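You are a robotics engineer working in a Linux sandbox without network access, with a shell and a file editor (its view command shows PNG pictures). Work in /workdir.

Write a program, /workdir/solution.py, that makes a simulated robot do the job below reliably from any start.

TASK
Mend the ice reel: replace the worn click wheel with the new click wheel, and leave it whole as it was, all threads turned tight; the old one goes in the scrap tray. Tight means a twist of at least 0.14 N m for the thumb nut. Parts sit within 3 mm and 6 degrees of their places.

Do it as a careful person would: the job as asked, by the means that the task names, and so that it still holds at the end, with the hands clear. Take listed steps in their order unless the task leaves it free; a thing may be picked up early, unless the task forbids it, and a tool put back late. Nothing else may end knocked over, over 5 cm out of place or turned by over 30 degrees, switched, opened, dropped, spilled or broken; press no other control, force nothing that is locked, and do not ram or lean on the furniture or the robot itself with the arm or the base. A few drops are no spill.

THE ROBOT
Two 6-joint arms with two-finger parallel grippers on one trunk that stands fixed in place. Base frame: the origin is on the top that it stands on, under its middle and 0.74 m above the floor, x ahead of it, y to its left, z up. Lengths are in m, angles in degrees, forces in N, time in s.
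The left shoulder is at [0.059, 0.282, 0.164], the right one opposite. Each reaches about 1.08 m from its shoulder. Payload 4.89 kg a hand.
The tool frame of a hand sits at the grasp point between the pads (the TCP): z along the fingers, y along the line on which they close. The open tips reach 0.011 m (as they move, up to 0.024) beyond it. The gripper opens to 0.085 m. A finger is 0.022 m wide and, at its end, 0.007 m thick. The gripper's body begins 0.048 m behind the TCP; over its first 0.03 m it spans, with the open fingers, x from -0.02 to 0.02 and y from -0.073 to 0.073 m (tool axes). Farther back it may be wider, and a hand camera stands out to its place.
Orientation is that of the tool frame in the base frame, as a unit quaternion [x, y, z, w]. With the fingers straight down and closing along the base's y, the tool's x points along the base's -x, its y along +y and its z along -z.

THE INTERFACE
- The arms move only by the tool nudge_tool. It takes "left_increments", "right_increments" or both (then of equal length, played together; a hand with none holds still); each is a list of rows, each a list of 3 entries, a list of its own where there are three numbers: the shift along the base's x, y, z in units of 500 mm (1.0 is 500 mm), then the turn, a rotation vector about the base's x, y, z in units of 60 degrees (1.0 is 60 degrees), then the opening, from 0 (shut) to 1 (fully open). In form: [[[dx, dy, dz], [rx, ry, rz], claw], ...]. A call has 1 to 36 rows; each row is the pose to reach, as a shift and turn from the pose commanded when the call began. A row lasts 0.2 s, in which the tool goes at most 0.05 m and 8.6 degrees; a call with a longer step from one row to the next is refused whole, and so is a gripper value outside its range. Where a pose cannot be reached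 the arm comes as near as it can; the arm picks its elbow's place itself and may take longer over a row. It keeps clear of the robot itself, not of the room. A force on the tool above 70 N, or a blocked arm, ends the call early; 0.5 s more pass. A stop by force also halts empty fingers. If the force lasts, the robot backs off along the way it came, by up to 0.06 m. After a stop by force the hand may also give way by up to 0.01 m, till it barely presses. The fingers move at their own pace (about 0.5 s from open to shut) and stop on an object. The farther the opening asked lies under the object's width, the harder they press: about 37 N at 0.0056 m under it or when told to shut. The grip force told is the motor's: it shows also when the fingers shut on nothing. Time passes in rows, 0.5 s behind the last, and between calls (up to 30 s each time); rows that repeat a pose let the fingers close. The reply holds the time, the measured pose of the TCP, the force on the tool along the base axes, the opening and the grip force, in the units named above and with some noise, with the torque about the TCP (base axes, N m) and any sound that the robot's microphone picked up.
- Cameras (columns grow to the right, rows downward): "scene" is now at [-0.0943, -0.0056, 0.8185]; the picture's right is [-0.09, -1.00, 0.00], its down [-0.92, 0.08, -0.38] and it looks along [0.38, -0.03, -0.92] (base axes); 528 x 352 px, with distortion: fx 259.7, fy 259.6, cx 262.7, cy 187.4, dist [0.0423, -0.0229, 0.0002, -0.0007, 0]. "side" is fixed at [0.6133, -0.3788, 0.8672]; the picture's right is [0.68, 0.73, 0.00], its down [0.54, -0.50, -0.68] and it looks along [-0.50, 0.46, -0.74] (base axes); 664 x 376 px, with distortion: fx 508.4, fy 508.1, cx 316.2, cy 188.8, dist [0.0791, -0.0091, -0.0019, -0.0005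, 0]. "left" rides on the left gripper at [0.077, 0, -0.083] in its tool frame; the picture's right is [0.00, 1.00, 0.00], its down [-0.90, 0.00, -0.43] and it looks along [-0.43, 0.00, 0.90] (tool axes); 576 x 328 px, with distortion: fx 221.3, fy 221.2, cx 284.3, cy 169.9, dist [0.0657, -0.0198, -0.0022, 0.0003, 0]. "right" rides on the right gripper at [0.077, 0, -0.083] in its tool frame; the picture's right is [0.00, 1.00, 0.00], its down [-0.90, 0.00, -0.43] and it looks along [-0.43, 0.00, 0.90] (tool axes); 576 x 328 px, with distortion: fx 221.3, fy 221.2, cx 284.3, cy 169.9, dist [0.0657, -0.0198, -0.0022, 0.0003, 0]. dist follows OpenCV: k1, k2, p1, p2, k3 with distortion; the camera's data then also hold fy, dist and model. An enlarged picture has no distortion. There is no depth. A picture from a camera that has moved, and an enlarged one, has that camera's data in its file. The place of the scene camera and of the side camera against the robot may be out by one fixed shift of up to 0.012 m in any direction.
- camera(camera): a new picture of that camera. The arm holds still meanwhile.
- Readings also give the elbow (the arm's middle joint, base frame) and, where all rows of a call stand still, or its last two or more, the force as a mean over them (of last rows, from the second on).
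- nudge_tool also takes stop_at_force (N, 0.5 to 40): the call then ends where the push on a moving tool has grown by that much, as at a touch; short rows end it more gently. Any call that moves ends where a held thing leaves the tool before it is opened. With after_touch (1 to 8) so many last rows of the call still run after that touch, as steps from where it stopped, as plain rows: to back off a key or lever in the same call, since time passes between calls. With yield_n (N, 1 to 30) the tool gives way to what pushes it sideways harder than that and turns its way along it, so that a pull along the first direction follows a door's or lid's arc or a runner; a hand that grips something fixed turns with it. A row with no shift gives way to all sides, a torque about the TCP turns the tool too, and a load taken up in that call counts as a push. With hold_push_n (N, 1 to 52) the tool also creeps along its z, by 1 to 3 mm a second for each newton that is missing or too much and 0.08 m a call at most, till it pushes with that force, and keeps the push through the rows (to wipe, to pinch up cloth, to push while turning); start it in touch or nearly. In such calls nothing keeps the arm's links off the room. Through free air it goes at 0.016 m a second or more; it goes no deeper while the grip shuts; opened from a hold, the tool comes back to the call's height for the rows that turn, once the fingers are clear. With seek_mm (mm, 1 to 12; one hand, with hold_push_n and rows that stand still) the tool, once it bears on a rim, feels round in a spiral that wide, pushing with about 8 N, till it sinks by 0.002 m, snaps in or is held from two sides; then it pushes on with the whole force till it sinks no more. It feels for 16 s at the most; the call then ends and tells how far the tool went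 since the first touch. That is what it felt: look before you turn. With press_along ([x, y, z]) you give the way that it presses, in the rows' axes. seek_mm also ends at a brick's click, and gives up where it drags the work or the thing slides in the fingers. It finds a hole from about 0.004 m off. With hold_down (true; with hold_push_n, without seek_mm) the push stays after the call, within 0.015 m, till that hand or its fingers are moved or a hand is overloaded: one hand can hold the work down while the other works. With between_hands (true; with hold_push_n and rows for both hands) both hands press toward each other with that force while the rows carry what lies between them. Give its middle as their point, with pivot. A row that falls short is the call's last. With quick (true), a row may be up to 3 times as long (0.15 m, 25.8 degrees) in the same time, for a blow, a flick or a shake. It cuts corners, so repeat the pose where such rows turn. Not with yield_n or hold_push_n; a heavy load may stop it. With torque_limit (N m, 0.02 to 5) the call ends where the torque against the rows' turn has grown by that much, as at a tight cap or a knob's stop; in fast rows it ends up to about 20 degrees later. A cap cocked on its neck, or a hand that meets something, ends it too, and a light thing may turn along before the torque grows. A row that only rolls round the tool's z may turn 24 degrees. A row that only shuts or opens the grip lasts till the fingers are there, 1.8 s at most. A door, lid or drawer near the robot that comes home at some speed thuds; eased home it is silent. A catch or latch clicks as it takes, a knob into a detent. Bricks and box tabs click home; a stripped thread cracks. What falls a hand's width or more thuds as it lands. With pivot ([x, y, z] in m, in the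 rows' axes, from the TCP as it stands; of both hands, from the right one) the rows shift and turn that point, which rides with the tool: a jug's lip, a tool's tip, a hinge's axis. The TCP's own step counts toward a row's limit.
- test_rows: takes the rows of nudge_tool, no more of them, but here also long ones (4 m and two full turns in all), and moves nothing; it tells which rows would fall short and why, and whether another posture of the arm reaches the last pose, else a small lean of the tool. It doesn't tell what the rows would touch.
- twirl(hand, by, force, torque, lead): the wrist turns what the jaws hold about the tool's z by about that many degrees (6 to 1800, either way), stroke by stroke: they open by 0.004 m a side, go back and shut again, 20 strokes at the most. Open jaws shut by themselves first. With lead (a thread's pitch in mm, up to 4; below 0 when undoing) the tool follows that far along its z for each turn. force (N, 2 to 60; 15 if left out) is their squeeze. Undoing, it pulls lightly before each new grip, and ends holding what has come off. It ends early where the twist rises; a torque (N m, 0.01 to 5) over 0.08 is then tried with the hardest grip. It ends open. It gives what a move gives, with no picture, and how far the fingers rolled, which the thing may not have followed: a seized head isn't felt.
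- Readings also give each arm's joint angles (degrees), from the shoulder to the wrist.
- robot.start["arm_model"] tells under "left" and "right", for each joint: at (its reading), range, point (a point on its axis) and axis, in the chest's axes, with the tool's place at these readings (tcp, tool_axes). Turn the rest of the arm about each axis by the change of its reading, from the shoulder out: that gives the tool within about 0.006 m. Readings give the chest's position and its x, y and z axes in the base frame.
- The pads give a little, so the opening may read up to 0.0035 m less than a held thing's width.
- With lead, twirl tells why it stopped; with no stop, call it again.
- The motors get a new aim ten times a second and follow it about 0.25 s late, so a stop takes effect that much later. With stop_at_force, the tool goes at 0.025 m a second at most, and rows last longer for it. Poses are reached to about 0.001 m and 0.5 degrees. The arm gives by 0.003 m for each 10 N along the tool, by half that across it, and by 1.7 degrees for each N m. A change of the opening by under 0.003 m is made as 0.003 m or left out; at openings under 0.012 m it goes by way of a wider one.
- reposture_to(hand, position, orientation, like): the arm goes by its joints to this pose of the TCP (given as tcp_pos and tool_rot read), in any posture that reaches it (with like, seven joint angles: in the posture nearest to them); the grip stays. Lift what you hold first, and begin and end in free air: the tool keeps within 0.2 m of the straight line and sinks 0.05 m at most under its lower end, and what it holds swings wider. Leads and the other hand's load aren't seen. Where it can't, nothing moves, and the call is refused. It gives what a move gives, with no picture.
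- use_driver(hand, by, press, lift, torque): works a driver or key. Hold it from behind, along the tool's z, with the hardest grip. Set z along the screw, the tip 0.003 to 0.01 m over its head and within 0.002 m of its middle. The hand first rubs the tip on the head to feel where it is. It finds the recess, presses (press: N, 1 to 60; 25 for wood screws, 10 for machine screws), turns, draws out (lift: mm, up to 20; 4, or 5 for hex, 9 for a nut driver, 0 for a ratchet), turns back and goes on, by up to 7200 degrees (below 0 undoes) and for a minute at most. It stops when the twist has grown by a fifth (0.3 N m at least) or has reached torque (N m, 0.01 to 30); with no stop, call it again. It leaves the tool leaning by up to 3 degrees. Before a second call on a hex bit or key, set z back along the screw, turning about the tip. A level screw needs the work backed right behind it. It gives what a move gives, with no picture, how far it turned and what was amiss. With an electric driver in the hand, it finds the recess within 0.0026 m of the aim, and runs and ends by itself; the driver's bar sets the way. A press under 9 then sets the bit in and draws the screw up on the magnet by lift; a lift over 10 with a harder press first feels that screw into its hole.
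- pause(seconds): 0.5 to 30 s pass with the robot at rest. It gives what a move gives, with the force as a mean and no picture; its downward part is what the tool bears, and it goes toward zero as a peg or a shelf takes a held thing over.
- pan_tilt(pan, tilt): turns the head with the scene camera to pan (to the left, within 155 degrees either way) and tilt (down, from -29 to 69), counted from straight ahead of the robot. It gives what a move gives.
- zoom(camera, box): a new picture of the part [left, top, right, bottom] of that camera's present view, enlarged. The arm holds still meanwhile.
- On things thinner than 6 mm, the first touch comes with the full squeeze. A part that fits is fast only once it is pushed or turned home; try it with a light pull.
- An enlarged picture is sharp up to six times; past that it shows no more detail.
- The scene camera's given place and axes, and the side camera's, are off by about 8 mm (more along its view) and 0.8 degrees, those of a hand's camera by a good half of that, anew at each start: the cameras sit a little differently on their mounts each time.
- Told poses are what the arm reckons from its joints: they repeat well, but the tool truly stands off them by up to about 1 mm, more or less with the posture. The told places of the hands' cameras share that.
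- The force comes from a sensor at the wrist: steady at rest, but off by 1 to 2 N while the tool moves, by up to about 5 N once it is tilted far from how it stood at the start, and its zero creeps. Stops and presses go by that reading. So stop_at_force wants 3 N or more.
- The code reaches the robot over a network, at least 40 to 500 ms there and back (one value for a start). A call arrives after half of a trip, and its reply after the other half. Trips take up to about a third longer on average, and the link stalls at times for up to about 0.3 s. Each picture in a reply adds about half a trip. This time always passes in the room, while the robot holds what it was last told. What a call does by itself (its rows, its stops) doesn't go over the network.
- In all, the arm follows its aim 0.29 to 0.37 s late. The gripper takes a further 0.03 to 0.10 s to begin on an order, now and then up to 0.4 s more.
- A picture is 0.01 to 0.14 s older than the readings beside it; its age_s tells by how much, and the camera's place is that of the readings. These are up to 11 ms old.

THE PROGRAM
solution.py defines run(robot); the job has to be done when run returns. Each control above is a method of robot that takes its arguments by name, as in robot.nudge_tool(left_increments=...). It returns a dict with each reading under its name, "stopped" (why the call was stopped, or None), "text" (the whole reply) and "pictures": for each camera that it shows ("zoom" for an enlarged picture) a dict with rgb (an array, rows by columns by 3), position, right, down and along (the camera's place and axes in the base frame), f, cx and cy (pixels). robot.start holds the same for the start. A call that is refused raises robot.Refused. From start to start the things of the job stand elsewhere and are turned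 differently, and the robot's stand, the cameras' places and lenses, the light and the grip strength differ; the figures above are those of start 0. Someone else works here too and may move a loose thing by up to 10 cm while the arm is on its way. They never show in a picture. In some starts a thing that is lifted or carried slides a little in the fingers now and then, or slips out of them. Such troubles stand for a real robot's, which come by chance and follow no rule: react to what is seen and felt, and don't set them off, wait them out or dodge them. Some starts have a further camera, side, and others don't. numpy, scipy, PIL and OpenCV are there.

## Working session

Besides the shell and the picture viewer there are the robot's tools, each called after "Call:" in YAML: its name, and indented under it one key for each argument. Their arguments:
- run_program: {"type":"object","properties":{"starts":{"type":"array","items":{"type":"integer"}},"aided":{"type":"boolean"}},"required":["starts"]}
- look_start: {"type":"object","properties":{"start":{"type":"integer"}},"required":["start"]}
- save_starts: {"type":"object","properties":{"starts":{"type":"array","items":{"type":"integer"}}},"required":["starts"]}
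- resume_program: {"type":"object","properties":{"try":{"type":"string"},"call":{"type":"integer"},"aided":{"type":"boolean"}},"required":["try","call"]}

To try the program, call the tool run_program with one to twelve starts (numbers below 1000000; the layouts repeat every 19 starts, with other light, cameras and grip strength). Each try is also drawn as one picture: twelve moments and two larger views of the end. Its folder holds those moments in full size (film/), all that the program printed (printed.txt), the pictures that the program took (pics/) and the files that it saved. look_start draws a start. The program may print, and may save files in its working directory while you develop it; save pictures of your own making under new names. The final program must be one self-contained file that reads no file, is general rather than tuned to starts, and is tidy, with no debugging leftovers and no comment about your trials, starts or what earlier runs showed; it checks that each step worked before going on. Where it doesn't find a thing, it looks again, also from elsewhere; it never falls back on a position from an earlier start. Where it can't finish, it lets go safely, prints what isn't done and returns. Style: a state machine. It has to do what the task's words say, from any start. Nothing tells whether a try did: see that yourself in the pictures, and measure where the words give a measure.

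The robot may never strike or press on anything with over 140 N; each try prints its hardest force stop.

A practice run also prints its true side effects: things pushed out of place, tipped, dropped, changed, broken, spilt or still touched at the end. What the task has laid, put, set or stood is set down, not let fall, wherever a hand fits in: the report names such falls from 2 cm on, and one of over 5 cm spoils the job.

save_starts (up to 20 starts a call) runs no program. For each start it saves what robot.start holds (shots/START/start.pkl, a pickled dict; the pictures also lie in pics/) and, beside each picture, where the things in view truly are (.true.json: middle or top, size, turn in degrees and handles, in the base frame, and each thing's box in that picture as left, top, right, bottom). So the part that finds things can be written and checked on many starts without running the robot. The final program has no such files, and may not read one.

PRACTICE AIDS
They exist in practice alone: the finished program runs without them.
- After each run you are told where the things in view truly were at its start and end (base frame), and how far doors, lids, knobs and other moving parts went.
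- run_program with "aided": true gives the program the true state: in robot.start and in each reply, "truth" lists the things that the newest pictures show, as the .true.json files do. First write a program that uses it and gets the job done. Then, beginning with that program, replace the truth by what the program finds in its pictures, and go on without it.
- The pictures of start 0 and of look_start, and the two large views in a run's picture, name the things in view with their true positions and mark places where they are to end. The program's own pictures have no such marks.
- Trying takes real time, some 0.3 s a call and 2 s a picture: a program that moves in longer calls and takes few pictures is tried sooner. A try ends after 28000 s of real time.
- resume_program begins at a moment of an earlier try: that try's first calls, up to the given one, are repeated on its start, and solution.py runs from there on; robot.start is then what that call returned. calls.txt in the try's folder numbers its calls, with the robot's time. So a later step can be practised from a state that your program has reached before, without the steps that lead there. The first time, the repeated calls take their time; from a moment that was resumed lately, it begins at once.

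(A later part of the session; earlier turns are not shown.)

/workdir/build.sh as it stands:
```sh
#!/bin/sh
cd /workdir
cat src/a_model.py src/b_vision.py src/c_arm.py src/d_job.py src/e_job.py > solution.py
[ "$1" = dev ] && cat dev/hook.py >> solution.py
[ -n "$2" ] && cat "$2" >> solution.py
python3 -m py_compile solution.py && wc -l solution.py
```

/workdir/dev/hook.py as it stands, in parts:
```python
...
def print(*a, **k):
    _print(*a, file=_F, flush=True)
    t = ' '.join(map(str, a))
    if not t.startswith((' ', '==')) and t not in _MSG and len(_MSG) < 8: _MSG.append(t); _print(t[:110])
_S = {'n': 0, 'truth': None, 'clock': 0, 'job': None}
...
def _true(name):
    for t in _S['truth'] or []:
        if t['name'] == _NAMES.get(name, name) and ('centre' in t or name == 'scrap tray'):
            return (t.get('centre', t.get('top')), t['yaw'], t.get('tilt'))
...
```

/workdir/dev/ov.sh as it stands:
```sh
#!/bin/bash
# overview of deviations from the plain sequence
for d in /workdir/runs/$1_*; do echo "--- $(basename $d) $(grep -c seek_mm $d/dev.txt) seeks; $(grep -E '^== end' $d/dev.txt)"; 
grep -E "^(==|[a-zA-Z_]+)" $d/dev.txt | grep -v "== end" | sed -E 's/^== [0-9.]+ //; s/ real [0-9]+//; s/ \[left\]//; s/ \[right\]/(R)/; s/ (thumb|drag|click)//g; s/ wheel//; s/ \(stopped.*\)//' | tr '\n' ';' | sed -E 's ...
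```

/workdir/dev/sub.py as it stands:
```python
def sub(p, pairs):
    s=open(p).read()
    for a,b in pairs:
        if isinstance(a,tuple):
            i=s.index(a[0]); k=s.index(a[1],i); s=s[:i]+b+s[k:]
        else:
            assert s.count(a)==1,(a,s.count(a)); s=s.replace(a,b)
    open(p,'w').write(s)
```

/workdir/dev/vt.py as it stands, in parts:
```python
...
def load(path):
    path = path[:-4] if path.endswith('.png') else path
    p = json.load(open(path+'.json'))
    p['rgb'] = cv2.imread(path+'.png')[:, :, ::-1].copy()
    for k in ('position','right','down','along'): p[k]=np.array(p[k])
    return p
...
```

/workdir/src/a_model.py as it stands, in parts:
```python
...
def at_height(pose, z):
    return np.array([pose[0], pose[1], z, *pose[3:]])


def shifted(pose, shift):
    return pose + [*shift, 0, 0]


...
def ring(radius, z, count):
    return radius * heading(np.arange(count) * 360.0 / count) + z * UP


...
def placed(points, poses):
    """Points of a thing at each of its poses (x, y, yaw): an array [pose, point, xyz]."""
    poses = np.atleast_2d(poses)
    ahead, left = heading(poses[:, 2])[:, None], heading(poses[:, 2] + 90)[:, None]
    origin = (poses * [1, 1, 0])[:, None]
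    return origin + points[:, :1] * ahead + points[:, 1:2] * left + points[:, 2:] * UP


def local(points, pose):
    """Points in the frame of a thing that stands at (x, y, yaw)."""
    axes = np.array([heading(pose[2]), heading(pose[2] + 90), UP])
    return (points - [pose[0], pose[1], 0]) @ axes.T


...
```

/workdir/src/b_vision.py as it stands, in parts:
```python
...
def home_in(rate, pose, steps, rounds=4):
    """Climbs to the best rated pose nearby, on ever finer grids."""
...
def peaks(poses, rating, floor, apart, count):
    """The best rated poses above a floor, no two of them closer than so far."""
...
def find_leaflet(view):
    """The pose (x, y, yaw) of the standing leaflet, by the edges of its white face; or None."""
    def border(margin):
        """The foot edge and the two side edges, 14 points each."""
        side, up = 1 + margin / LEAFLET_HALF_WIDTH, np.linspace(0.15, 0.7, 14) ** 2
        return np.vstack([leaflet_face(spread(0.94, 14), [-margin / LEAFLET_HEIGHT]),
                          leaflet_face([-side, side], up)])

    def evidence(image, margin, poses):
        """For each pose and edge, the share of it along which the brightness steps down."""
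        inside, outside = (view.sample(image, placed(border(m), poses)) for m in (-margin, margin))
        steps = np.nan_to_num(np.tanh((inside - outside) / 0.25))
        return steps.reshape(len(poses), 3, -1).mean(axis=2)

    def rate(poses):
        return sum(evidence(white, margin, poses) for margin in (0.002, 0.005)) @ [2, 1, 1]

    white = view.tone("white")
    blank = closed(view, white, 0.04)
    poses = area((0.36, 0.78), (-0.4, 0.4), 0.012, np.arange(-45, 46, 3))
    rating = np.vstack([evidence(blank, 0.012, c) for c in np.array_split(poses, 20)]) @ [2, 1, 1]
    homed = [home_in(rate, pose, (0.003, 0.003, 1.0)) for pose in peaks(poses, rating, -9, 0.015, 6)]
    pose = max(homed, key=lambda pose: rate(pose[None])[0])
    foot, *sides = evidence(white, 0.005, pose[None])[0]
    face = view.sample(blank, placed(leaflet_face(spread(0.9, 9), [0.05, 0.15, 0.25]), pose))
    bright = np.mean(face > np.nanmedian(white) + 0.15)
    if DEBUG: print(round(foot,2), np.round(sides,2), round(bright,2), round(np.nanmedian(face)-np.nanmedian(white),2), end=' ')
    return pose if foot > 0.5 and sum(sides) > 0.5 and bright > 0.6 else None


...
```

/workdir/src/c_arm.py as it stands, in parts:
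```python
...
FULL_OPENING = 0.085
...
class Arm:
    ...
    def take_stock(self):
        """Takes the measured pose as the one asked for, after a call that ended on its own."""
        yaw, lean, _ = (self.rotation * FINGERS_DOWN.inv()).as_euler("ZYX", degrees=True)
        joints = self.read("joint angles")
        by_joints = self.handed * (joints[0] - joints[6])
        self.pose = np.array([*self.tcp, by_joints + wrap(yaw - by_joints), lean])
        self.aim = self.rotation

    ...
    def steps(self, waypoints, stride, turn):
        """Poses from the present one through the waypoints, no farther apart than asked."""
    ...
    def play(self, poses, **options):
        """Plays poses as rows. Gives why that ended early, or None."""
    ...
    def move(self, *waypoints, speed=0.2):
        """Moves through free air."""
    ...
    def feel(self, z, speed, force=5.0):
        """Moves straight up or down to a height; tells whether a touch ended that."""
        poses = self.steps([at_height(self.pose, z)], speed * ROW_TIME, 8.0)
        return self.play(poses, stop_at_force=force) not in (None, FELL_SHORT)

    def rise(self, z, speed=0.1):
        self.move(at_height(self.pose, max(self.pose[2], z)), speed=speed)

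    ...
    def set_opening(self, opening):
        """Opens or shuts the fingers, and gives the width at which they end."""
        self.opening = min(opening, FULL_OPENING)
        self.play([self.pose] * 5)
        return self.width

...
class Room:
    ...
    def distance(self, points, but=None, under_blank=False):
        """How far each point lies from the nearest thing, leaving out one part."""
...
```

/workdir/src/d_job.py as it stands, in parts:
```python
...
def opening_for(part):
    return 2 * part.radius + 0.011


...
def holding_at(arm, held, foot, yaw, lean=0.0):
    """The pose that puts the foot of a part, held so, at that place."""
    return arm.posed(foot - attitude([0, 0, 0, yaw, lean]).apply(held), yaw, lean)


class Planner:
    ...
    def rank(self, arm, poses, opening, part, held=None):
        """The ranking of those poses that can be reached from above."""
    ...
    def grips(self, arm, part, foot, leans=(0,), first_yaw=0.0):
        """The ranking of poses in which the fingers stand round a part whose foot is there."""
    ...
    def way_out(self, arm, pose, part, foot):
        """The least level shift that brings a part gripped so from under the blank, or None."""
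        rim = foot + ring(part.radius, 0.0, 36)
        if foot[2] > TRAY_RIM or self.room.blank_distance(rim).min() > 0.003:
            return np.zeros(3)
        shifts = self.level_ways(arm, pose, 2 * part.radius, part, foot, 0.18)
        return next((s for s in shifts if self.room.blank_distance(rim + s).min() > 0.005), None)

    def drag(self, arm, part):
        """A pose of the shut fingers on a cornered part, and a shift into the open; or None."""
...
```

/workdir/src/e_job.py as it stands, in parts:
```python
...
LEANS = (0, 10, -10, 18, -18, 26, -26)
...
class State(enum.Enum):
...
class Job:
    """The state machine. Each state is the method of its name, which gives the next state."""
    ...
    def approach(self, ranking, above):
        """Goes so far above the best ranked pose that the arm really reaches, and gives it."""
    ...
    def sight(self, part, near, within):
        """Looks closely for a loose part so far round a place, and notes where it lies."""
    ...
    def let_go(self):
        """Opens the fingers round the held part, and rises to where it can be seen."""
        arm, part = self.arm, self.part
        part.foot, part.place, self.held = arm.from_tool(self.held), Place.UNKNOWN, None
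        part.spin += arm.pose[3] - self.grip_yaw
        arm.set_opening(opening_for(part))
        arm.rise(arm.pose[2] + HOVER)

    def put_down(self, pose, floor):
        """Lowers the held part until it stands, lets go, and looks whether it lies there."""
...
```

```bash
cd /workdir && python3 - <<'E'
import sys; sys.path.insert(0,'dev')
from sub import sub
sub('src/b_vision.py',[
("""    if DEBUG: print(round(foot,2), np.round(sides,2), round(bright,2), round(np.nanmedian(face)-np.nanmedian(white),2), end=' ')
""",""),
("""    homed = [home_in(rate, pose, (0.003, 0.003, 1.0)) for pose in peaks(poses, rating, -9, 0.015, 6)]
""","""    rough = peaks(poses, rating, -np.inf, 0.015, 6)
    homed = [home_in(rate, pose, (0.003, 0.003, 1.0)) for pose in rough]
""")])
E
cat > dev/audit.py <<'E'
import pickle,glob,sys,numpy as np
np.set_printoptions(precision=4,suppress=True)
W=lambda a,p:(a+p/2)%p-p/2
cnt={}; worst={}
def note(k,v): cnt[k]=cnt.get(k,0)+1; worst[k]=np.maximum(worst.get(k,0),np.abs(v))
for d in sorted(sum((glob.glob(f'/workdir/runs/{p}_*/log.pkl') for p in sys.argv[1:]),[])):
    run=d.split('/')[3]; L=pickle.load(open(d,'rb')); first={}; axis=None; said=set()
    for e in L:
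        T={(x['name'],'centre' in x):x for x in (e.get('truth') or [])}
        if axis is None and ('reel spool',True) in T: axis=np.array(T['reel spool',True]['centre'][:2])
        if e['fn']=='pic':
            for k,key in ((('reel leaflet',True),'centre'),(('scrap tray',False),'top')):
                if k in T:
                    v=np.array([*T[k][key][:2],T[k]['yaw']]); f=first.setdefault(k,v)
                    if (np.abs(v-f)>[0.0015,0.0015,1.5]).any(): print(run,e['n'],e['state'],k[0],'moved',v-f); first[k]=v
        if e['fn']=='find_rod':
            if e['r'] is None: print(run,e['n'],'rod None'); continue
            m=np.r_[(e['r'][:2]-axis)*1000,W(e['r'][2]+90,360)]; note('rod',m)
            if np.abs(m[:2]).max()>14 or abs(m[2])>3: print(run,e['n'],'rod',m)
        if e['fn']=='find_tray' and ('scrap tray',False) in T:
            t=T['scrap tray',False]
            if e['r'] is None: print(run,e['n'],e['state'],'tray None'); continue
            m=np.r_[(e['r'][:2]-t['top'][:2])*1000,W(e['r'][2]-t['yaw'],180)]; note('tray',m)
            if np.abs(m[:2]).max()>4 or abs(m[2])>4: print(run,e['n'],e['state'],'tray',m)
        if e['fn']=='find_leaflet' and ('reel leaflet',True) in T:
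            t=T['reel leaflet',True]
            if e['r'] is None: print(run,e['n'],'leaflet None'); continue
            m=np.r_[(e['r'][:2]-t['centre'][:2])*1000,e['r'][2]-t['yaw']-90]; note('leaflet',m)
            if np.abs(m[:2]).max()>18 or abs(m[2])>3.5: print(run,e['n'],'leaflet',m)
print({k:(cnt[k],worst[k].round(1)) for k in cnt})
E
python3 dev/audit.py 013 014 015 016 017 018
```

```text
014_start13 18 survey tray [-4.   2.   0.5]
014_start14 18 survey tray [-1.  4. -1.]
014_start17 1 leaflet [ 11.25  -79.375   1.125]
014_start17 17 leaflet [ 10.625 -61.75    1.125]
014_start3 18 survey tray [-0.5  4.  -0.5]
014_start6 27 scrap tray [ 2.5 -2.5 64.5]
015_start1143 18 survey tray [-2.5  5.   1.5]
015_start1145 18 survey tray [-5.   6.   1.5]
015_start1145 42 inspect tray [-4.5  7.5  1.5]
016_start1143 18 survey tray [-1.  4.  1.]
016_start1143 30 scrap tray [ 2.5 -0.5 -7.5]
016_start1161 45 set_aside scrap tray moved [-0.001 -0.002  0.   ]
016_start1165 27 scrap tray [ 44. -10. -34.]
016_start1165 29 scrap tray [ 34.5 -21.  -49.5]
016_start1169 18 survey tray [-4.  -0.5  0.5]
017_start1143 18 survey tray [-3.   4.5  0. ]
017_start1183 18 survey tray [-1.   4.5 -1. ]
017_start1183 46 inspect tray [-3.  6.  0.]
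017_start1188 18 survey tray [-5.   3.5 -1. ]
017_start1189 18 survey tray [-2.5  4.5  0. ]
017_start1190 18 survey tray [-4.5  0.5 -1. ]
018_start2000 18 survey tray [-3.5  8.5 -0.5]
018_start2000 43 inspect tray [-1.   8.5  1. ]
018_start2007 18 survey tray [-5.  1.  2.]
018_start2010 17 leaflet [ 30.     -73.      -0.0625]
018_start2010 25 set_aside reel leaflet moved [ 0.044 -0.009 -9.   ]
{'leaflet': (90, array([30. , 79.4,  3.2])), 'rod': (118, array([2.3, 2.5, 0.9])), 'tray': (184, array([44. , 21. , 64.5]))}
```

```bash
cd /workdir && cat > dev/chaos2.py <<'E'
# practice only: leave set-aside parts in awkward places
_sa = Job.set_aside
_DONE = set()
def _set_aside(self):
    part, arm, room, P = self.part, self.arm, self.room, self.planner
    rng = _S.setdefault('rng', np.random.default_rng(int(self.robot.start['pictures']['scene']['rgb'].sum()) % 2**31))
    if part.name in _DONE or part not in (self.nut, self.collar): return _sa(self)
    _DONE.add(part.name)
    def at(lx, ly): return placed(np.array([[lx, ly, 0.]]), room.rod)[0, 0]
    if part is self.nut:      # under the blank
        for _ in range(40):
            foot = at(rng.uniform(0.13, 0.21), rng.uniform(-0.012, 0.012))
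            if room.distance(foot + ring(part.radius, 0.003, 24), part, True).min() < 0.004: continue
            g = P.grips(arm, part, foot)
            if not g: continue
            pose = g[0][1]; shift = P.way_out(arm, pose, part, foot)
            pose = holding_at(arm, self.held, foot, pose[3]); out = shifted(pose, shift * (1 + 0.004 / np.linalg.norm(shift)))
            self.approach([(0, out)], 0.04); arm.feel(out[2] + 0.002, 0.02); arm.move(at_height(pose, pose[2] + 0.002), speed=0.03)
            arm.feel(pose[2] - 0.01, 0.005); self.let_go(); ok = self.sight(part, part.foot, 0.02)
            print(f'CHAOS nut under blank {local(foot, room.rod)[:2]} seen {ok} true {_true(part.name)}')
            return State.NEXT_STEP
        return _sa(self)
    t0 = _tm.time()
    while _tm.time() - t0 < 60:
        foot = at(rng.uniform(-0.1, 0.13), rng.uniform(-0.06, 0.06))
        if not 0.001 < room.distance(foot + ring(part.radius, 0.003, 24), part).min() < 0.004: continue
        if any(P.grips(a, part, foot, LEANS) for a in self.arms): continue
        keep = part.foot; part.foot = foot; plan = P.drag(arm, part); part.foot = keep
        if plan is None: continue
        pose, shift = plan
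        r = P.rank(arm, [holding_at(arm, self.held, foot + shift, y) for y in range(0, 360, 30)], opening_for(part), part, self.held)
        if not r: continue
        self.put_down(self.approach(r, 0.04), 0.0)
        arm.set_opening(0.0); p = shifted(pose, part.foot - foot); self.approach([(0, p)], 0.03)
        arm.feel(p[2] - 0.005, 0.01); arm.play(arm.steps([shifted(arm.pose, foot - part.foot)], 0.004, 8.0), hold_push_n=6)
        arm.take_stock(); arm.rise(0.12); arm.set_opening(FULL_OPENING); ok = self.sight(part, foot, 0.04)
        print(f'CHAOS collar cornered {local(foot, room.rod)[:2]} aim {foot} seen {ok} true {_true(part.name)}')
        return State.NEXT_STEP
    print('CHAOS no corner')
    return _sa(self)
Job.set_aside = _set_aside
E
./build.sh dev dev/chaos2.py
```

```text
1799 solution.py
```

Call:
run_program:
  starts: [2018,2020,2013,2015,2012,2016]
  aided: true

```text
start 2018: the program ran to its end; ended at 880 s after 264 calls; force stops 0; side effects: none; picture: runs/019_start2018/film.png
truly, at the start (base frame, m): new click wheel middle [0.302, -0.257, 0.005], turned 125.0 degrees; reel spool middle [0.23, 0.02, 0.069], turned -90.0 degrees; drag collar middle [0.23, 0.02, 0.079], turned -90.0 degrees; thumb nut middle [0.23, 0.02, 0.093], turned -90.0 degrees; scrap tray top [0.345, -0.039, 0.004], turned 100.0 degrees; reel leaflet middle [0.545, 0.045, 0.133], turned -88.0 degrees; scrap tray middle [0.345, -0.039, 0.012], turned 100.0 degrees
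truly, at the end (base frame, m): new click wheel middle [0.23, 0.02, 0.047], turned 90.0 degrees; reel spool middle [0.23, 0.02, 0.069], turned -87.0 degrees; drag collar middle [0.23, 0.02, 0.079], turned -65.0 degrees; thumb nut middle [0.23, 0.02, 0.093], turned 7.0 degrees; worn click wheel middle [0.342, -0.041, 0.009], turned -35.0 degrees; scrap tray top [0.345, -0.039, 0.004], turned 100.0 degrees; reel leaflet middle [0.545, 0.045, 0.133], turned -88.0 degrees
truly, parts that move: lake window left casement turns from 0 (shut) to 60 (open) degrees: 0 at the start, 0 to 0 on the way, 0 at the end
CHAOS nut under blank [0.1915 0.0081] seen True true ([0.237, -0.172, 0.008], -126.0, 0)
CHAOS collar cornered [-0.0076  0.0519] aim [0.2823 0.0272 0.    ] seen False true ([0.283, 0.028, 0.005], 0.0
The reel is mended, and its thumb nut is tight with 0.25 N m.

start 2020: the program ran to its end; ended at 823 s after 262 calls; force stops 0; side effects: none; picture: runs/019_start2020/film.png
truly, at the start (base frame, m): new click wheel middle [0.401, -0.008, 0.005], turned -94.0 degrees; reel spool middle [0.33, 0.02, 0.069], turned -90.0 degrees; drag collar middle [0.33, 0.02, 0.079], turned -90.0 degrees; thumb nut middle [0.33, 0.02, 0.093], turned -90.0 degrees; worn click wheel middle [0.33, 0.02, 0.047], turned -90.0 degrees; scrap tray top [0.388, -0.134, 0.004], turned -173.0 degrees; reel leaflet middle [0.608, 0.013, 0.133], turned -87.0 degrees; scrap tray middle [0.388, -0.134, 0.012], turned -173.0 degrees
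truly, at the end (base frame, m): new click wheel middle [0.33, 0.02, 0.047], turned 151.0 degrees; reel spool middle [0.33, 0.02, 0.069], turned -90.0 degrees; drag collar middle [0.33, 0.02, 0.079], turned -90.0 degrees; thumb nut middle [0.33, 0.02, 0.093], turned -10.0 degrees; worn click wheel middle [0.402, -0.133, 0.009], turned -83.0 degrees; scrap tray top [0.388, -0.134, 0.004], turned -173.0 degrees; reel leaflet middle [0.608, 0.013, 0.133], turned -87.0 degrees
CHAOS collar cornered [ 0.0981 -0.0214] aim [ 0.3091 -0.0774  0.    ] seen True true ([0.309, -0.079, 0.005], 
The reel is mended, and its thumb nut is tight with 0.23 N m.

start 2013: the program ran to its end; ended at 420 s after 116 calls; force stops 0; side effects: none; picture: runs/019_start2013/film.png
truly, at the start (base frame, m): new click wheel middle [0.419, 0.026, 0.005], turned -151.0 degrees; reel spool middle [0.28, -0.03, 0.069], turned -90.0 degrees; drag collar middle [0.28, -0.03, 0.079], turned -90.0 degrees; thumb nut middle [0.28, -0.03, 0.093], turned -90.0 degrees; worn click wheel middle [0.28, -0.03, 0.047], turned -90.0 degrees; scrap tray top [0.363, -0.094, 0.004], turned -86.0 degrees; reel leaflet middle [0.587, -0.085, 0.133], turned -95.0 degrees; scrap tray middle [0.363, -0.094, 0.012], turned -86.0 degrees; tackle window right casement middle [0.869, -0.519, 0.648], turned to 0.0 degrees (shut 0.0, open 60.0)
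truly, at the end (base frame, m): new click wheel middle [0.419, 0.026, 0.005], turned -151.0 degrees; reel spool middle [0.28, -0.03, 0.069], turned -90.0 degrees; drag collar middle [0.339, -0.124, 0.009], turned 0.0 degrees; thumb nut middle [0.284, -0.194, 0.008], turned -127.0 degrees; worn click wheel middle [0.28, -0.03, 0.047], turned -90.0 degrees; scrap tray top [0.363, -0.094, 0.004], turned -86.0 degrees; scrap tray middle [0.363, -0.094, 0.012], turned -86.0 degrees; reel leaflet middle [0.587, -0.085, 0.133], turned -95.0 degrees
truly, parts that move: tackle window right casement turns from 0 (shut) to 60 (open) degrees: 0 at the start, 0 to 0 on the way, 0 at the end
CHAOS nut under blank [0.1639 0.0042] seen True true ([0.284, -0.194, 0.008], -127.0, 0)
CHAOS collar cornered [0.0943 0.0582] aim [ 0.3382 -0.1245  0.    ] seen True true ([0.339, -0.124, 0.009], 0.
drag: the fingers can't get at the drag collar
Not done: the drag collar is not taken off the reel.
Not done: the spool is not taken off the reel.
Not done: the worn click wheel is not put in the scrap tray.
Not done: the new click wheel is not fitted to the reel.
Not done: the spool is not fitted to the reel.

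start 2015: the program ran to its end; ended at 830 s after 255 calls; force stops 0; side effects: none; picture: runs/019_start2015/film.png
truly, at the start (base frame, m): new click wheel middle [0.354, -0.392, 0.005], turned -69.0 degrees; reel spool middle [0.23, -0.08, 0.069], turned -90.0 degrees; drag collar middle [0.23, -0.08, 0.079], turned -90.0 degrees; thumb nut middle [0.23, -0.08, 0.093], turned -90.0 degrees; scrap tray top [0.241, -0.23, 0.004], turned 37.0 degrees; reel leaflet middle [0.551, -0.191, 0.133], turned -89.0 degrees; scrap tray middle [0.241, -0.23, 0.012], turned 37.0 degrees
truly, at the end (base frame, m): new click wheel middle [0.23, -0.08, 0.047], turned -89.0 degrees; reel spool middle [0.23, -0.08, 0.069], turned -91.0 degrees; drag collar middle [0.23, -0.08, 0.079], turned -90.0 degrees; thumb nut middle [0.23, -0.08, 0.093], turned -9.0 degrees; worn click wheel middle [0.264, -0.223, 0.009], turned -39.0 degrees; scrap tray top [0.241, -0.23, 0.004], turned 37.0 degrees
truly, parts that move: lake window left casement turns from 0 (shut) to 60 (open) degrees: 0 at the start, 0 to 0 on the way, 0 at the end; tackle window right casement turns from 0 (shut) to 60 (open) degrees: 0 at the start, 0 to 0 on the way, 0 at the end
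CHAOS collar cornered [0.0758 0.0551] aim [ 0.2855 -0.1556  0.    ] seen True true ([0.285, -0.155, 0.005], -6
The reel is mended, and its thumb nut is tight with 0.22 N m.

start 2012: the program ran to its end; ended at 856 s after 261 calls; force stops 0; side effects: none; picture: runs/019_start2012/film.png
truly, at the start (base frame, m): new click wheel middle [0.232, -0.131, 0.005], turned 70.0 degrees; reel spool middle [0.33, 0.02, 0.069], turned -90.0 degrees; drag collar middle [0.33, 0.02, 0.079], turned -90.0 degrees; thumb nut middle [0.33, 0.02, 0.093], turned -90.0 degrees; scrap tray top [0.32, -0.32, 0.004], turned -90.0 degrees; reel leaflet middle [0.623, -0.09, 0.133], turned -83.0 degrees; scrap tray middle [0.32, -0.32, 0.012], turned -90.0 degrees
truly, at the end (base frame, m): new click wheel middle [0.33, 0.019, 0.047], turned 50.0 degrees; reel spool middle [0.33, 0.019, 0.069], turned -90.0 degrees; drag collar middle [0.33, 0.019, 0.079], turned -90.0 degrees; thumb nut middle [0.33, 0.02, 0.093], turned 1.0 degrees; worn click wheel middle [0.321, -0.319, 0.009], turned -45.0 degrees; scrap tray top [0.32, -0.32, 0.004], turned -90.0 degrees
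CHAOS nut under blank [0.1875 0.0086] seen True true ([0.338, -0.169, 0.008], -138.0, 0)
CHAOS collar cornered [0.0986 0.0198] aim [ 0.3486 -0.0784  0.    ] seen True true ([0.35, -0.079, 0.005], -30
The reel is mended, and its thumb nut is tight with 0.41 N m.

start 2016: the program ran to its end; ended at 913 s after 277 calls; force stops 1, the hardest at 70 N; side effects: none; picture: runs/019_start2016/film.png
truly, at the start (base frame, m): new click wheel middle [0.304, 0.008, 0.005], turned 97.0 degrees; reel spool middle [0.23, 0.02, 0.069], turned -90.0 degrees; drag collar middle [0.23, 0.02, 0.079], turned -90.0 degrees; thumb nut middle [0.23, 0.02, 0.093], turned -90.0 degrees; scrap tray top [0.22, -0.32, 0.004], turned -90.0 degrees; reel leaflet middle [0.487, 0.073, 0.133], turned -81.0 degrees
truly, at the end (base frame, m): new click wheel middle [0.23, 0.02, 0.047], turned -47.0 degrees; reel spool middle [0.23, 0.02, 0.069], turned -139.0 degrees; drag collar middle [0.23, 0.02, 0.079], turned -90.0 degrees; thumb nut middle [0.23, 0.02, 0.093], turned 12.0 degrees; worn click wheel middle [0.219, -0.333, 0.009], turned -113.0 degrees; scrap tray top [0.22, -0.32, 0.004], turned -90.0 degrees; reel leaflet middle [0.487, 0.073, 0.133], turned -81.0 degrees
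CHAOS nut under blank [ 0.1961 -0.0074] seen True true ([0.223, -0.176, 0.008], -126.0, 0)
CHAOS collar cornered [0.0985 0.028 ] aim [ 0.2584 -0.0783  0.    ] seen True true ([0.259, -0.078, 0.005], -3
The reel is mended, and its thumb nut is tight with 0.22 N m.
```

```bash
cd /workdir; dev/ov.sh 019 1000; echo; grep -n -B14 -A8 -E "70 N|force on the tool (above|rose)|too high|overload" runs/019_start2016/dev.txt | cut -c1-300 | head -60
```

```text
--- 019_start2012 0 seeks; == end real 920 pictures 51
S unscrew nut;lift nut;CHAOS nut under blank [0.1875 0.0086] seen True true ([0.338, -0.169, 0.008], -138.0, 0);grasp collar;lift collar;CHAOS collar cornered [0.0986 0.0198] aim [ 0.3486 -0.0784  0.    ] seen True true ([0.35, -0.079, 0.005], -30.0, 0);P W w p grasp collar;drag collar;locate collar;c n OK 0.41 N m.;

--- 019_start2013 0 seeks; == end real 446 pictures 30
S unscrew nut;lift nut;CHAOS nut under blank [0.1639 0.0042] seen True true ([0.284, -0.194, 0.008], -127.0, 0);grasp collar;lift collar;CHAOS collar cornered [0.0943 0.0582] aim [ 0.3382 -0.1245  0.    ] seen True true ([0.339, -0.124, 0.009], 0.0, 0);grasp collar;drag collar;drag: the fingers can't get at the collar;recover collar;locate collar;grasp collar;drag collar;drag: the fingers can't get at the collar;recover collar;locate collar;grasp collar;drag collar;drag: the fingers can't get at the collar;give_up collar;Not done: the collar is not taken off the reel.;Not done: the spool is not taken off the reel.;Not done: the worn is not put in the scrap tray.;Not done: the new is not fitted to the reel.;Not done: the spool is not fitted to the reel.;Not done: the collar is not fitted to the reel.;Not done: the nut is not fitted to the reel.;Not done: the nut is not tight.;

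--- 019_start2015 0 seeks; == end real 868 pictures 47
S N grasp collar;lift collar;CHAOS collar cornered [0.0758 0.0551] aim [ 0.2855 -0.1556  0.    ] seen True true ([0.285, -0.155, 0.005], -60.0, 0);P W w p grasp collar;drag collar;locate collar;c n OK 0.22 N m.;

--- 019_start2016 1 seeks; == end real 990 pictures 50
S unscrew nut;lift nut;CHAOS nut under blank [ 0.1961 -0.0074] seen True true ([0.223, -0.176, 0.008], -126.0, 0);grasp collar;lift collar;CHAOS collar cornered [0.0985 0.028 ] aim [ 0.2584 -0.0783  0.    ] seen True true ([0.259, -0.078, 0.005], -30.0, 0);P W w p grasp spool;lift spool;fit spool;grasp collar;drag collar;locate collar;c n OK 0.22 N m.;

--- 019_start2018 0 seeks; == end real 932 pictures 51
S unscrew nut;lift nut;CHAOS nut under blank [0.1915 0.0081] seen True true ([0.237, -0.172, 0.008], -126.0, 0);grasp collar;lift collar;CHAOS collar cornered [-0.0076  0.0519] aim [0.2823 0.0272 0.    ] seen False true ([0.283, 0.028, 0.005], 0.0, 0);P W w p grasp collar;locate collar;grasp collar;drag collar;locate collar;c n OK 0.25 N m.;

--- 019_start2020 1 seeks; == end real 853 pictures 47
S N grasp collar;lift collar;CHAOS collar cornered [ 0.0981 -0.0214] aim [ 0.3091 -0.0774  0.    ] seen True true ([0.309, -0.079, 0.005], -30.0, 0);P W w p grasp collar;drag collar;locate collar;c n OK 0.23 N m.;


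178-    approach left [  0.3053  -0.1055   0.0251 -30.       0.    ] of 30 merit 0.0178
179-    fit_part #42 drag collar mid [ 0.3058 -0.1052  0.0055] tilt 0.0 spin 0.0 m 0.55 true ([0.306, -0.106, 0.005], -30.0, 0)
180-    fit_part #42 drag collar mid [ 0.3059 -0.1052  0.0055] tilt 0.0 spin 0.0 m 0.55 true ([0.306, -0.106, 0.005], -30.0, 0)
181-    has_tone #42 drag collar True
182-    has_tone #42 drag collar True
183-      625.8 nudge_tool {'stop_at_force': 5.0} p [0.3062, -0.1054, 0.0251] F [-0.9, 0.2, 0.5] Tz 0.0 w 0.0391 : 
184-== 627.8 lift drag collar [left] real 672
185-      630.3 nudge_tool {'stop_at_force': 8.0} p [0.3059, -0.1053, 0.0648] F [-0.9, 0.3, -0.5] Tz -0.03 w 0.0264 : 
186-== 630.3 fit drag collar [left] real 675
187-    fit_part #43 drag collar mid [0.2304 0.0199 0.1171] tilt 1.3 spin -0.0 m 0.49 true ([0.23, 0.019, 0.117], -90.0, 0)
188-    fit_part #43 drag collar mid [0.2304 0.0198 0.117 ] tilt 1.3 spin -0.0 m 0.49 true ([0.23, 0.019, 0.117], -90.0, 0)
189-    hold mm [ 0.4  0.  25.1] -> [ 0.4  0.  25.1] w 0.0264
190-      639.6 nudge_tool {'stop_at_force': 10.0} p [0.2303, 0.0195, 0.1179] F [-0.7, 1.0, 0.6] Tz -0.01 w 0.0264 : stopped in row 11 (left hand): touch
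191-      643.1 nudge_tool {'hold_push_n': 8, 'seek_mm': 4} p [0.2302, 0.0195, 0.099] F [-0.4, 0.3, 1.1] Tz -0.01 w 0.0264 : the left tool went since the first touch: [0.0, 0.0, -0.0075] | stopped in row 2 (left hand): it sank and bears again, or is held from two sides; the commanded pose is now the
192:      644.6 nudge_tool {'stop_at_force': 6.0} p [0.2304, 0.0203, 0.0985] F [2.0, 2.1, -0.9] Tz -0.02 w 0.0267 : stops so far: 1, the hardest at 70 N | stopped in row 4 (left hand): the force on the tool passed its limit at 70 N (the readings are from after the stop); the commanded pose is now th
193:      646.6 nudge_tool {} p [0.2291, 0.0199, 0.0987] F [-0.4, 0.5, 0.2] Tz -0.02 w 0.0389 : stops so far: 1, the hardest at 70 N
194:      648.2 nudge_tool {} p [0.229, 0.0199, 0.1592] F [-0.2, 1.0, -0.2] Tz -0.03 w 0.0389 : stops so far: 1, the hardest at 70 N
195:      649.7 nudge_tool {} p [0.2301, 0.0203, 0.1593] F [-0.7, 0.5, 0.3] Tz 0.01 w 0.0389 : stops so far: 1, the hardest at 70 N
196-    fit_part #44 drag collar mid [0.2301 0.0203 0.0801] tilt 0.0 spin 0.0 m 0.51 true ([0.23, 0.02, 0.079], -90.0, 0)
197-    has_tone #44 drag collar True
198-== 649.7 grasp thumb nut [left] real 703
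199:      665.8 nudge_tool {} p [0.2301, 0.0203, 0.1593] F [-0.8, 0.5, 0.0] Tz 0.01 w 0.0389 : stops so far: 1, the hardest at 70 N
200:      668.6 nudge_tool {} p [0.224, -0.1753, 0.0872] F [-0.4, 0.5, 0.4] Tz 0.0 w 0.0389 : stops so far: 1, the hardest at 70 N
201-    approach left [  0.2234  -0.176    0.0271 -90.       0.    ] of 20 merit 0.0077
202-    fit_part #45 thumb nut mid [ 0.2235 -0.176   0.008 ] tilt 0.0 spin 0.0 m 0.42 true ([0.223, -0.176, 0.008], -126.0, 0)
203-    fit_part #45 thumb nut mid [ 0.2235 -0.176   0.008 ] tilt 0.0 spin 0.0 m 0.42 true ([0.223, -0.176, 0.008], -126.0, 0)
204-    fit_part #45 thumb nut mid [ 0.2439 -0.1671  0.008 ] tilt 0.0 spin 0.0 m 0.19 true ([0.223, -0.176, 0.008], -126.0, 0)
205-    has_tone #45 thumb nut True
206-    has_tone #45 thumb nut True
207:      670.7 nudge_tool {} p [0.2241, -0.1753, 0.0554] F [-1.0, 0.2, 0.6] Tz -0.01 w 0.0389 : stops so far: 1, the hardest at 70 N
208:      672.9 nudge_tool {'stop_at_force': 5.0} p [0.2239, -0.1754, 0.0269] F [-1.0, 0.3, 0.2] Tz 0.01 w 0.0389 : stops so far: 1, the hardest at 70 N
209:      675.0 nudge_tool {} p [0.2239, -0.1754, 0.0268] F [-1.4, 0.3, -0.2] Tz 0.0 w 0.0264 : stops so far: 1, the hardest at 70 N
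210-== 675.0 lift thumb nut [left] real 735
211:      676.4 nudge_tool {} p [0.2236, -0.1754, 0.029] F [-0.8, 0.3, 0.1] Tz -0.01 w 0.0264 : stops so far: 1, the hardest at 70 N
212:      679.0 nudge_tool {} p [0.224, -0.2204, 0.0287] F [-0.6, 1.3, 0.0] Tz 0.0 w 0.0264 : stops so far: 1, the hardest at 70 N
213:      681.5 nudge_tool {'stop_at_force': 8.0} p [0.224, -0.2203, 0.0689] F [-0.7, 0.5, -0.9] Tz -0.01 w 0.0264 : stops so far: 1, the hardest at 70 N
214-== 681.5 start_thread thumb nut [left] real 745
215:      686.8 nudge_tool {} p [0.2296, 0.0201, 0.15] F [-0.2, 0.0, 0.1] Tz 0.0 w 0.0264 : stops so far: 1, the hardest at 70 N
216:      688.0 nudge_tool {} p [0.2301, 0.0203, 0.139] F [-0.8, 0.5, -0.2] Tz 0.01 w 0.0264 : stops so far: 1, the hardest at 70 N
217-    fit_part #46 thumb nut mid [0.2304 0.0209 0.1206] tilt 0.3 spin -0.0 m 0.42 true ([0.23, 0.021, 0.12], 5.0, 0)
218-    fit_part #46 thumb nut mid [0.2304 0.0209 0.1206] tilt 0.3 spin -0.0 m 0.42 true ([0.23, 0.021, 0.12], 5.0, 0)
219-    hold mm [-0.6 -0.  26.9] -> [-0.6 -0.  26.9] w 0.0264
220:      690.9 nudge_tool {} p [0.23, 0.0205, 0.1258] F [-0.3, 0.4, 0.0] Tz 0.0 w 0.0264 : stops so far: 1, the hardest at 70 N
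221:      692.2 nudge_tool {} p [0.23, 0.0204, 0.1259] F [-0.4, 0.6, 0.0] Tz -0.01 w 0.0264 : stops so far: 1, the hardest at 70 N
222:      693.4 nudge_tool {} p [0.2296, 0.0189, 0.1256] F [-0.5, 0.4, 0.0] Tz 0.01 w 0.0264 : stops so far: 1, the hardest at 70 N
223:      694.6 nudge_tool {} p [0.2296, 0.0189, 0.1256] F [-0.3, 0.5, -0.2] Tz 0.0 w 0.0264 : stops so far: 1, the hardest at 70 N
224:      695.8 nudge_tool {} p [0.23, 0.0204, 0.1266] F [-0.5, 0.3, -0.5] Tz 0.0 w 0.0264 : stops so far: 1, the hardest at 70 N
225:      698.2 nudge_tool {'stop_at_force': 6.0} p [0.2298, 0.0199, 0.1194] F [-1.1, 0.2, 1.0] Tz -0.02 w 0.0264 : stops so far: 1, the hardest at 70 N | stopped in row 9 (left hand): touch
226:      703.1 nudge_tool {'hold_push_n': 5, 'torque_limit': 0.12} p [0.2302, 0.0206, 0.1188] F [-3.1, -2.8, 4.9] Tz 0.0 w 0.0264 : stops so far: 1, the hardest at 70 N
227:      704.3 nudge_tool {'hold_push_n': 5, 'torque_limit': 0.12} p [0.2303, 0.0206, 0.1187] F [-3.0, -3.0, 4.7] Tz 0.03 w 0.0264 : stops so far: 1, the hardest at 70 N
228:      706.0 nudge_tool {'stop_at_force': 5.0} p [0.2303, 0.0206, 0.1187] F [-0.7, 0.1, 0.4] Tz -0.01 w 0.0264 : stops so far: 1, the hardest at 70 N | stopped in row 5 (left hand): touch
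229:      708.0 nudge_tool {} p [0.2308, 0.0217, 0.1187] F [-0.6, 0.5, 0.3] Tz -0.02 w 0.0389 : stops so far: 1, the hardest at 70 N
230:      709.6 nudge_tool {} p [0.2309, 0.0215, 0.1792] F [-0.7, 0.0, -0.5] Tz -0.01 w 0.0389 : stops so far: 1, the hardest at 70 N
231-== 709.6 tighten thumb nut [left] real 785
232:      711.5 nudge_tool {} p [0.231, 0.0215, 0.1791] F [-0.7, 0.1, -0.4] Tz -0.02 w 0.0389 : stops so far: 1, the hardest at 70 N
233:      715.3 nudge_tool {} p [0.2311, 0.0212, 0.1601] F [-0.7, 0.6, 0.0] Tz -0.02 w 0.0389 : stops so far: 1, the hardest at 70 N
234-    fit_part #47 thumb nut mid [0.2306 0.02   0.0994] tilt 0.0 spin 0.0 m 0.45 true ([0.23, 0.02, 0.1], -171.0, 0)
235-    has_tone #47 thumb nut True
236:      718.4 nudge_tool {'stop_at_force': 5.0} p [0.2307, 0.0211, 0.1184] F [-0.5, 0.6, -0.2] Tz -0.01 w 0.0389 : stops so far: 1, the hardest at 70 N
237:      719.6 nudge_tool {} p [0.2302, 0.0199, 0.1185] F [-0.6, 0.6, -0.1] Tz 0.0 w 0.0389 : stops so far: 1, the hardest at 70 N
```

```bash
cd /workdir && awk '/^== .* start_thread/{f=1} f' runs/019_start2012/dev.txt | cut -c1-260 | grep -v "has_tone" | sed -n 14,40p; echo; grep -E "spool|^==" runs/019_start2016/dev.txt | grep -v has_tone | cut -c1-200 | tail -32
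```

```text
      674.4 nudge_tool {} p [0.33, 0.0202, 0.119] F [-0.7, 0.1, 0.6] Tz -0.03 w 0.0383 : 
      726.4 twirl {'hand': 'left', 'by': 720, 'lead': 1.0, 'force': 25, 'torque': 0.18} p [0.3304, 0.0196, 0.1167] F [-0.4, 0.5, 0.5] Tz -0.02 w 0.0415 : fingers rolled: 720.0 | strokes: 6
      727.5 nudge_tool {} p [0.3288, 0.0207, 0.117] F [0.0, 0.0, 0.3] Tz -0.01 w 0.0415 : 
      780.1 twirl {'hand': 'left', 'by': 720, 'lead': 1.0, 'force': 25, 'torque': 0.18} p [0.3296, 0.0206, 0.1148] F [-0.1, 0.5, 0.2] Tz -0.01 w 0.0415 : fingers rolled: 720.0 | strokes: 6
      781.2 nudge_tool {} p [0.3295, 0.0205, 0.1149] F [-0.4, 0.5, 0.3] Tz -0.02 w 0.0415 : 
      829.9 twirl {'hand': 'left', 'by': 720, 'lead': 1.0, 'force': 25, 'torque': 0.18} p [0.3292, 0.0204, 0.1123] F [-0.4, 0.4, 0.1] Tz -0.02 w 0.0409 : fingers rolled: 530.0 | strokes: 6 | stopped: the twist at the wrist rose to the torque asked for
      831.8 nudge_tool {} p [0.3293, 0.0201, 0.1136] F [-0.2, 0.0, -0.3] Tz -0.02 w 0.0409 : 
      833.7 nudge_tool {} p [0.3293, 0.0202, 0.1136] F [-0.3, -0.1, -0.1] Tz -0.02 w 0.0409 : 
      835.6 nudge_tool {} p [0.3294, 0.0202, 0.1138] F [-0.1, 0.5, 0.2] Tz 0.0 w 0.0267 : 
      837.4 nudge_tool {} p [0.3294, 0.0202, 0.1138] F [-0.7, -0.1, -0.2] Tz 0.39 w 0.0267 : 
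      839.3 nudge_tool {} p [0.3294, 0.0202, 0.1138] F [-0.3, 0.3, -0.4] Tz -0.03 w 0.0389 : 
      840.9 nudge_tool {} p [0.3293, 0.0201, 0.1607] F [-0.3, 0.6, -0.3] Tz -0.03 w 0.0389 : 
    fit_part #49 thumb nut mid [0.3295 0.0202 0.0927] tilt 0.0 spin 0.0 m 0.49 true ([0.33, 0.02, 0.093], 1.0, 0)
== 840.9 inspect  [left] real 904
    find_tray #50 [ 0.319 -0.319 89.5  ] true ([0.32, -0.32, 0.004], -90.0, None)
    fit_part #51 worn click wheel mid [ 0.3199 -0.3182  0.009 ] tilt 0.0 spin 11.3 m 0.54 true ([0.321, -0.319, 0.009], -45.0, 0)
    fit_part #51 worn click wheel mid [ 0.3199 -0.3182  0.009 ] tilt 0.0 spin 11.3 m 0.54 true ([0.321, -0.319, 0.009], -45.0, 0)
The reel is mended, and its thumb nut is tight with 0.41 N m.
== end real 920 pictures 51

== 445.7 lift worn click wheel [left] real 458
== 449.6 scrap worn click wheel [left] real 464
== 468.9 grasp new click wheel [left] real 495
== 484.8 lift new click wheel [left] real 513
== 487.2 fit new click wheel [left] real 515
== 509.9 grasp spool [left] real 543
    fit_part #33 spool mid [ 0.3359 -0.1501  0.011 ] tilt 0.0 spin 0.0 m 0.70 true ([0.335, -0.15, 0.017], -105.0, 0)
    fit_part #33 spool mid [ 0.3359 -0.1501  0.011 ] tilt 0.0 spin 0.0 m 0.70 true ([0.335, -0.15, 0.017], -105.0, 0)
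== 525.8 lift spool [left] real 561
== 528.2 fit spool [left] real 564
    fit_part #34 spool mid [0.2306 0.0207 0.1219] tilt 0.1 spin -0.0 m 0.59 true ([0.23, 0.021, 0.128], -89.0, 0)
    fit_part #34 spool mid [0.2306 0.0207 0.1219] tilt 0.2 spin -0.0 m 0.58 true ([0.23, 0.021, 0.128], -89.0, 0)
    fit_part #35 spool mid [0.2307 0.0197 0.0623] tilt 0.0 spin 0.0 m 0.51 true ([0.23, 0.02, 0.069], -86.0, 0)
== 551.9 grasp spool [left] real 590
    fit_part #36 spool mid [0.2307 0.0199 0.0623] tilt 0.0 spin 0.0 m 0.51 true ([0.23, 0.02, 0.069], -86.0, 0)
== 563.5 lift spool [left] real 601
== 566.7 fit spool [left] real 605
    fit_part #37 spool mid [0.2304 0.0196 0.123 ] tilt 0.1 spin 0.0 m 0.55 true ([0.23, 0.02, 0.129], -90.0, 0)
    fit_part #37 spool mid [0.2304 0.0197 0.1231] tilt 0.1 spin 0.0 m 0.55 true ([0.23, 0.02, 0.129], -90.0, 0)
    fit_part #38 spool mid [0.2307 0.0199 0.0627] tilt 0.0 spin 0.0 m 0.53 true ([0.23, 0.02, 0.069], -90.0, 0)
== 584.5 grasp drag collar [left] real 625
== 584.5 drag drag collar [left] real 626
== 602.5 locate drag collar [left] real 645
== 611.7 grasp drag collar [left] real 657
== 627.8 lift drag collar [left] real 672
== 630.3 fit drag collar [left] real 675
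== 649.7 grasp thumb nut [left] real 703
== 675.0 lift thumb nut [left] real 735
== 681.5 start_thread thumb nut [left] real 745
== 709.6 tighten thumb nut [left] real 785
== 896.5 inspect  [left] real 974
== end real 990 pictures 50
```

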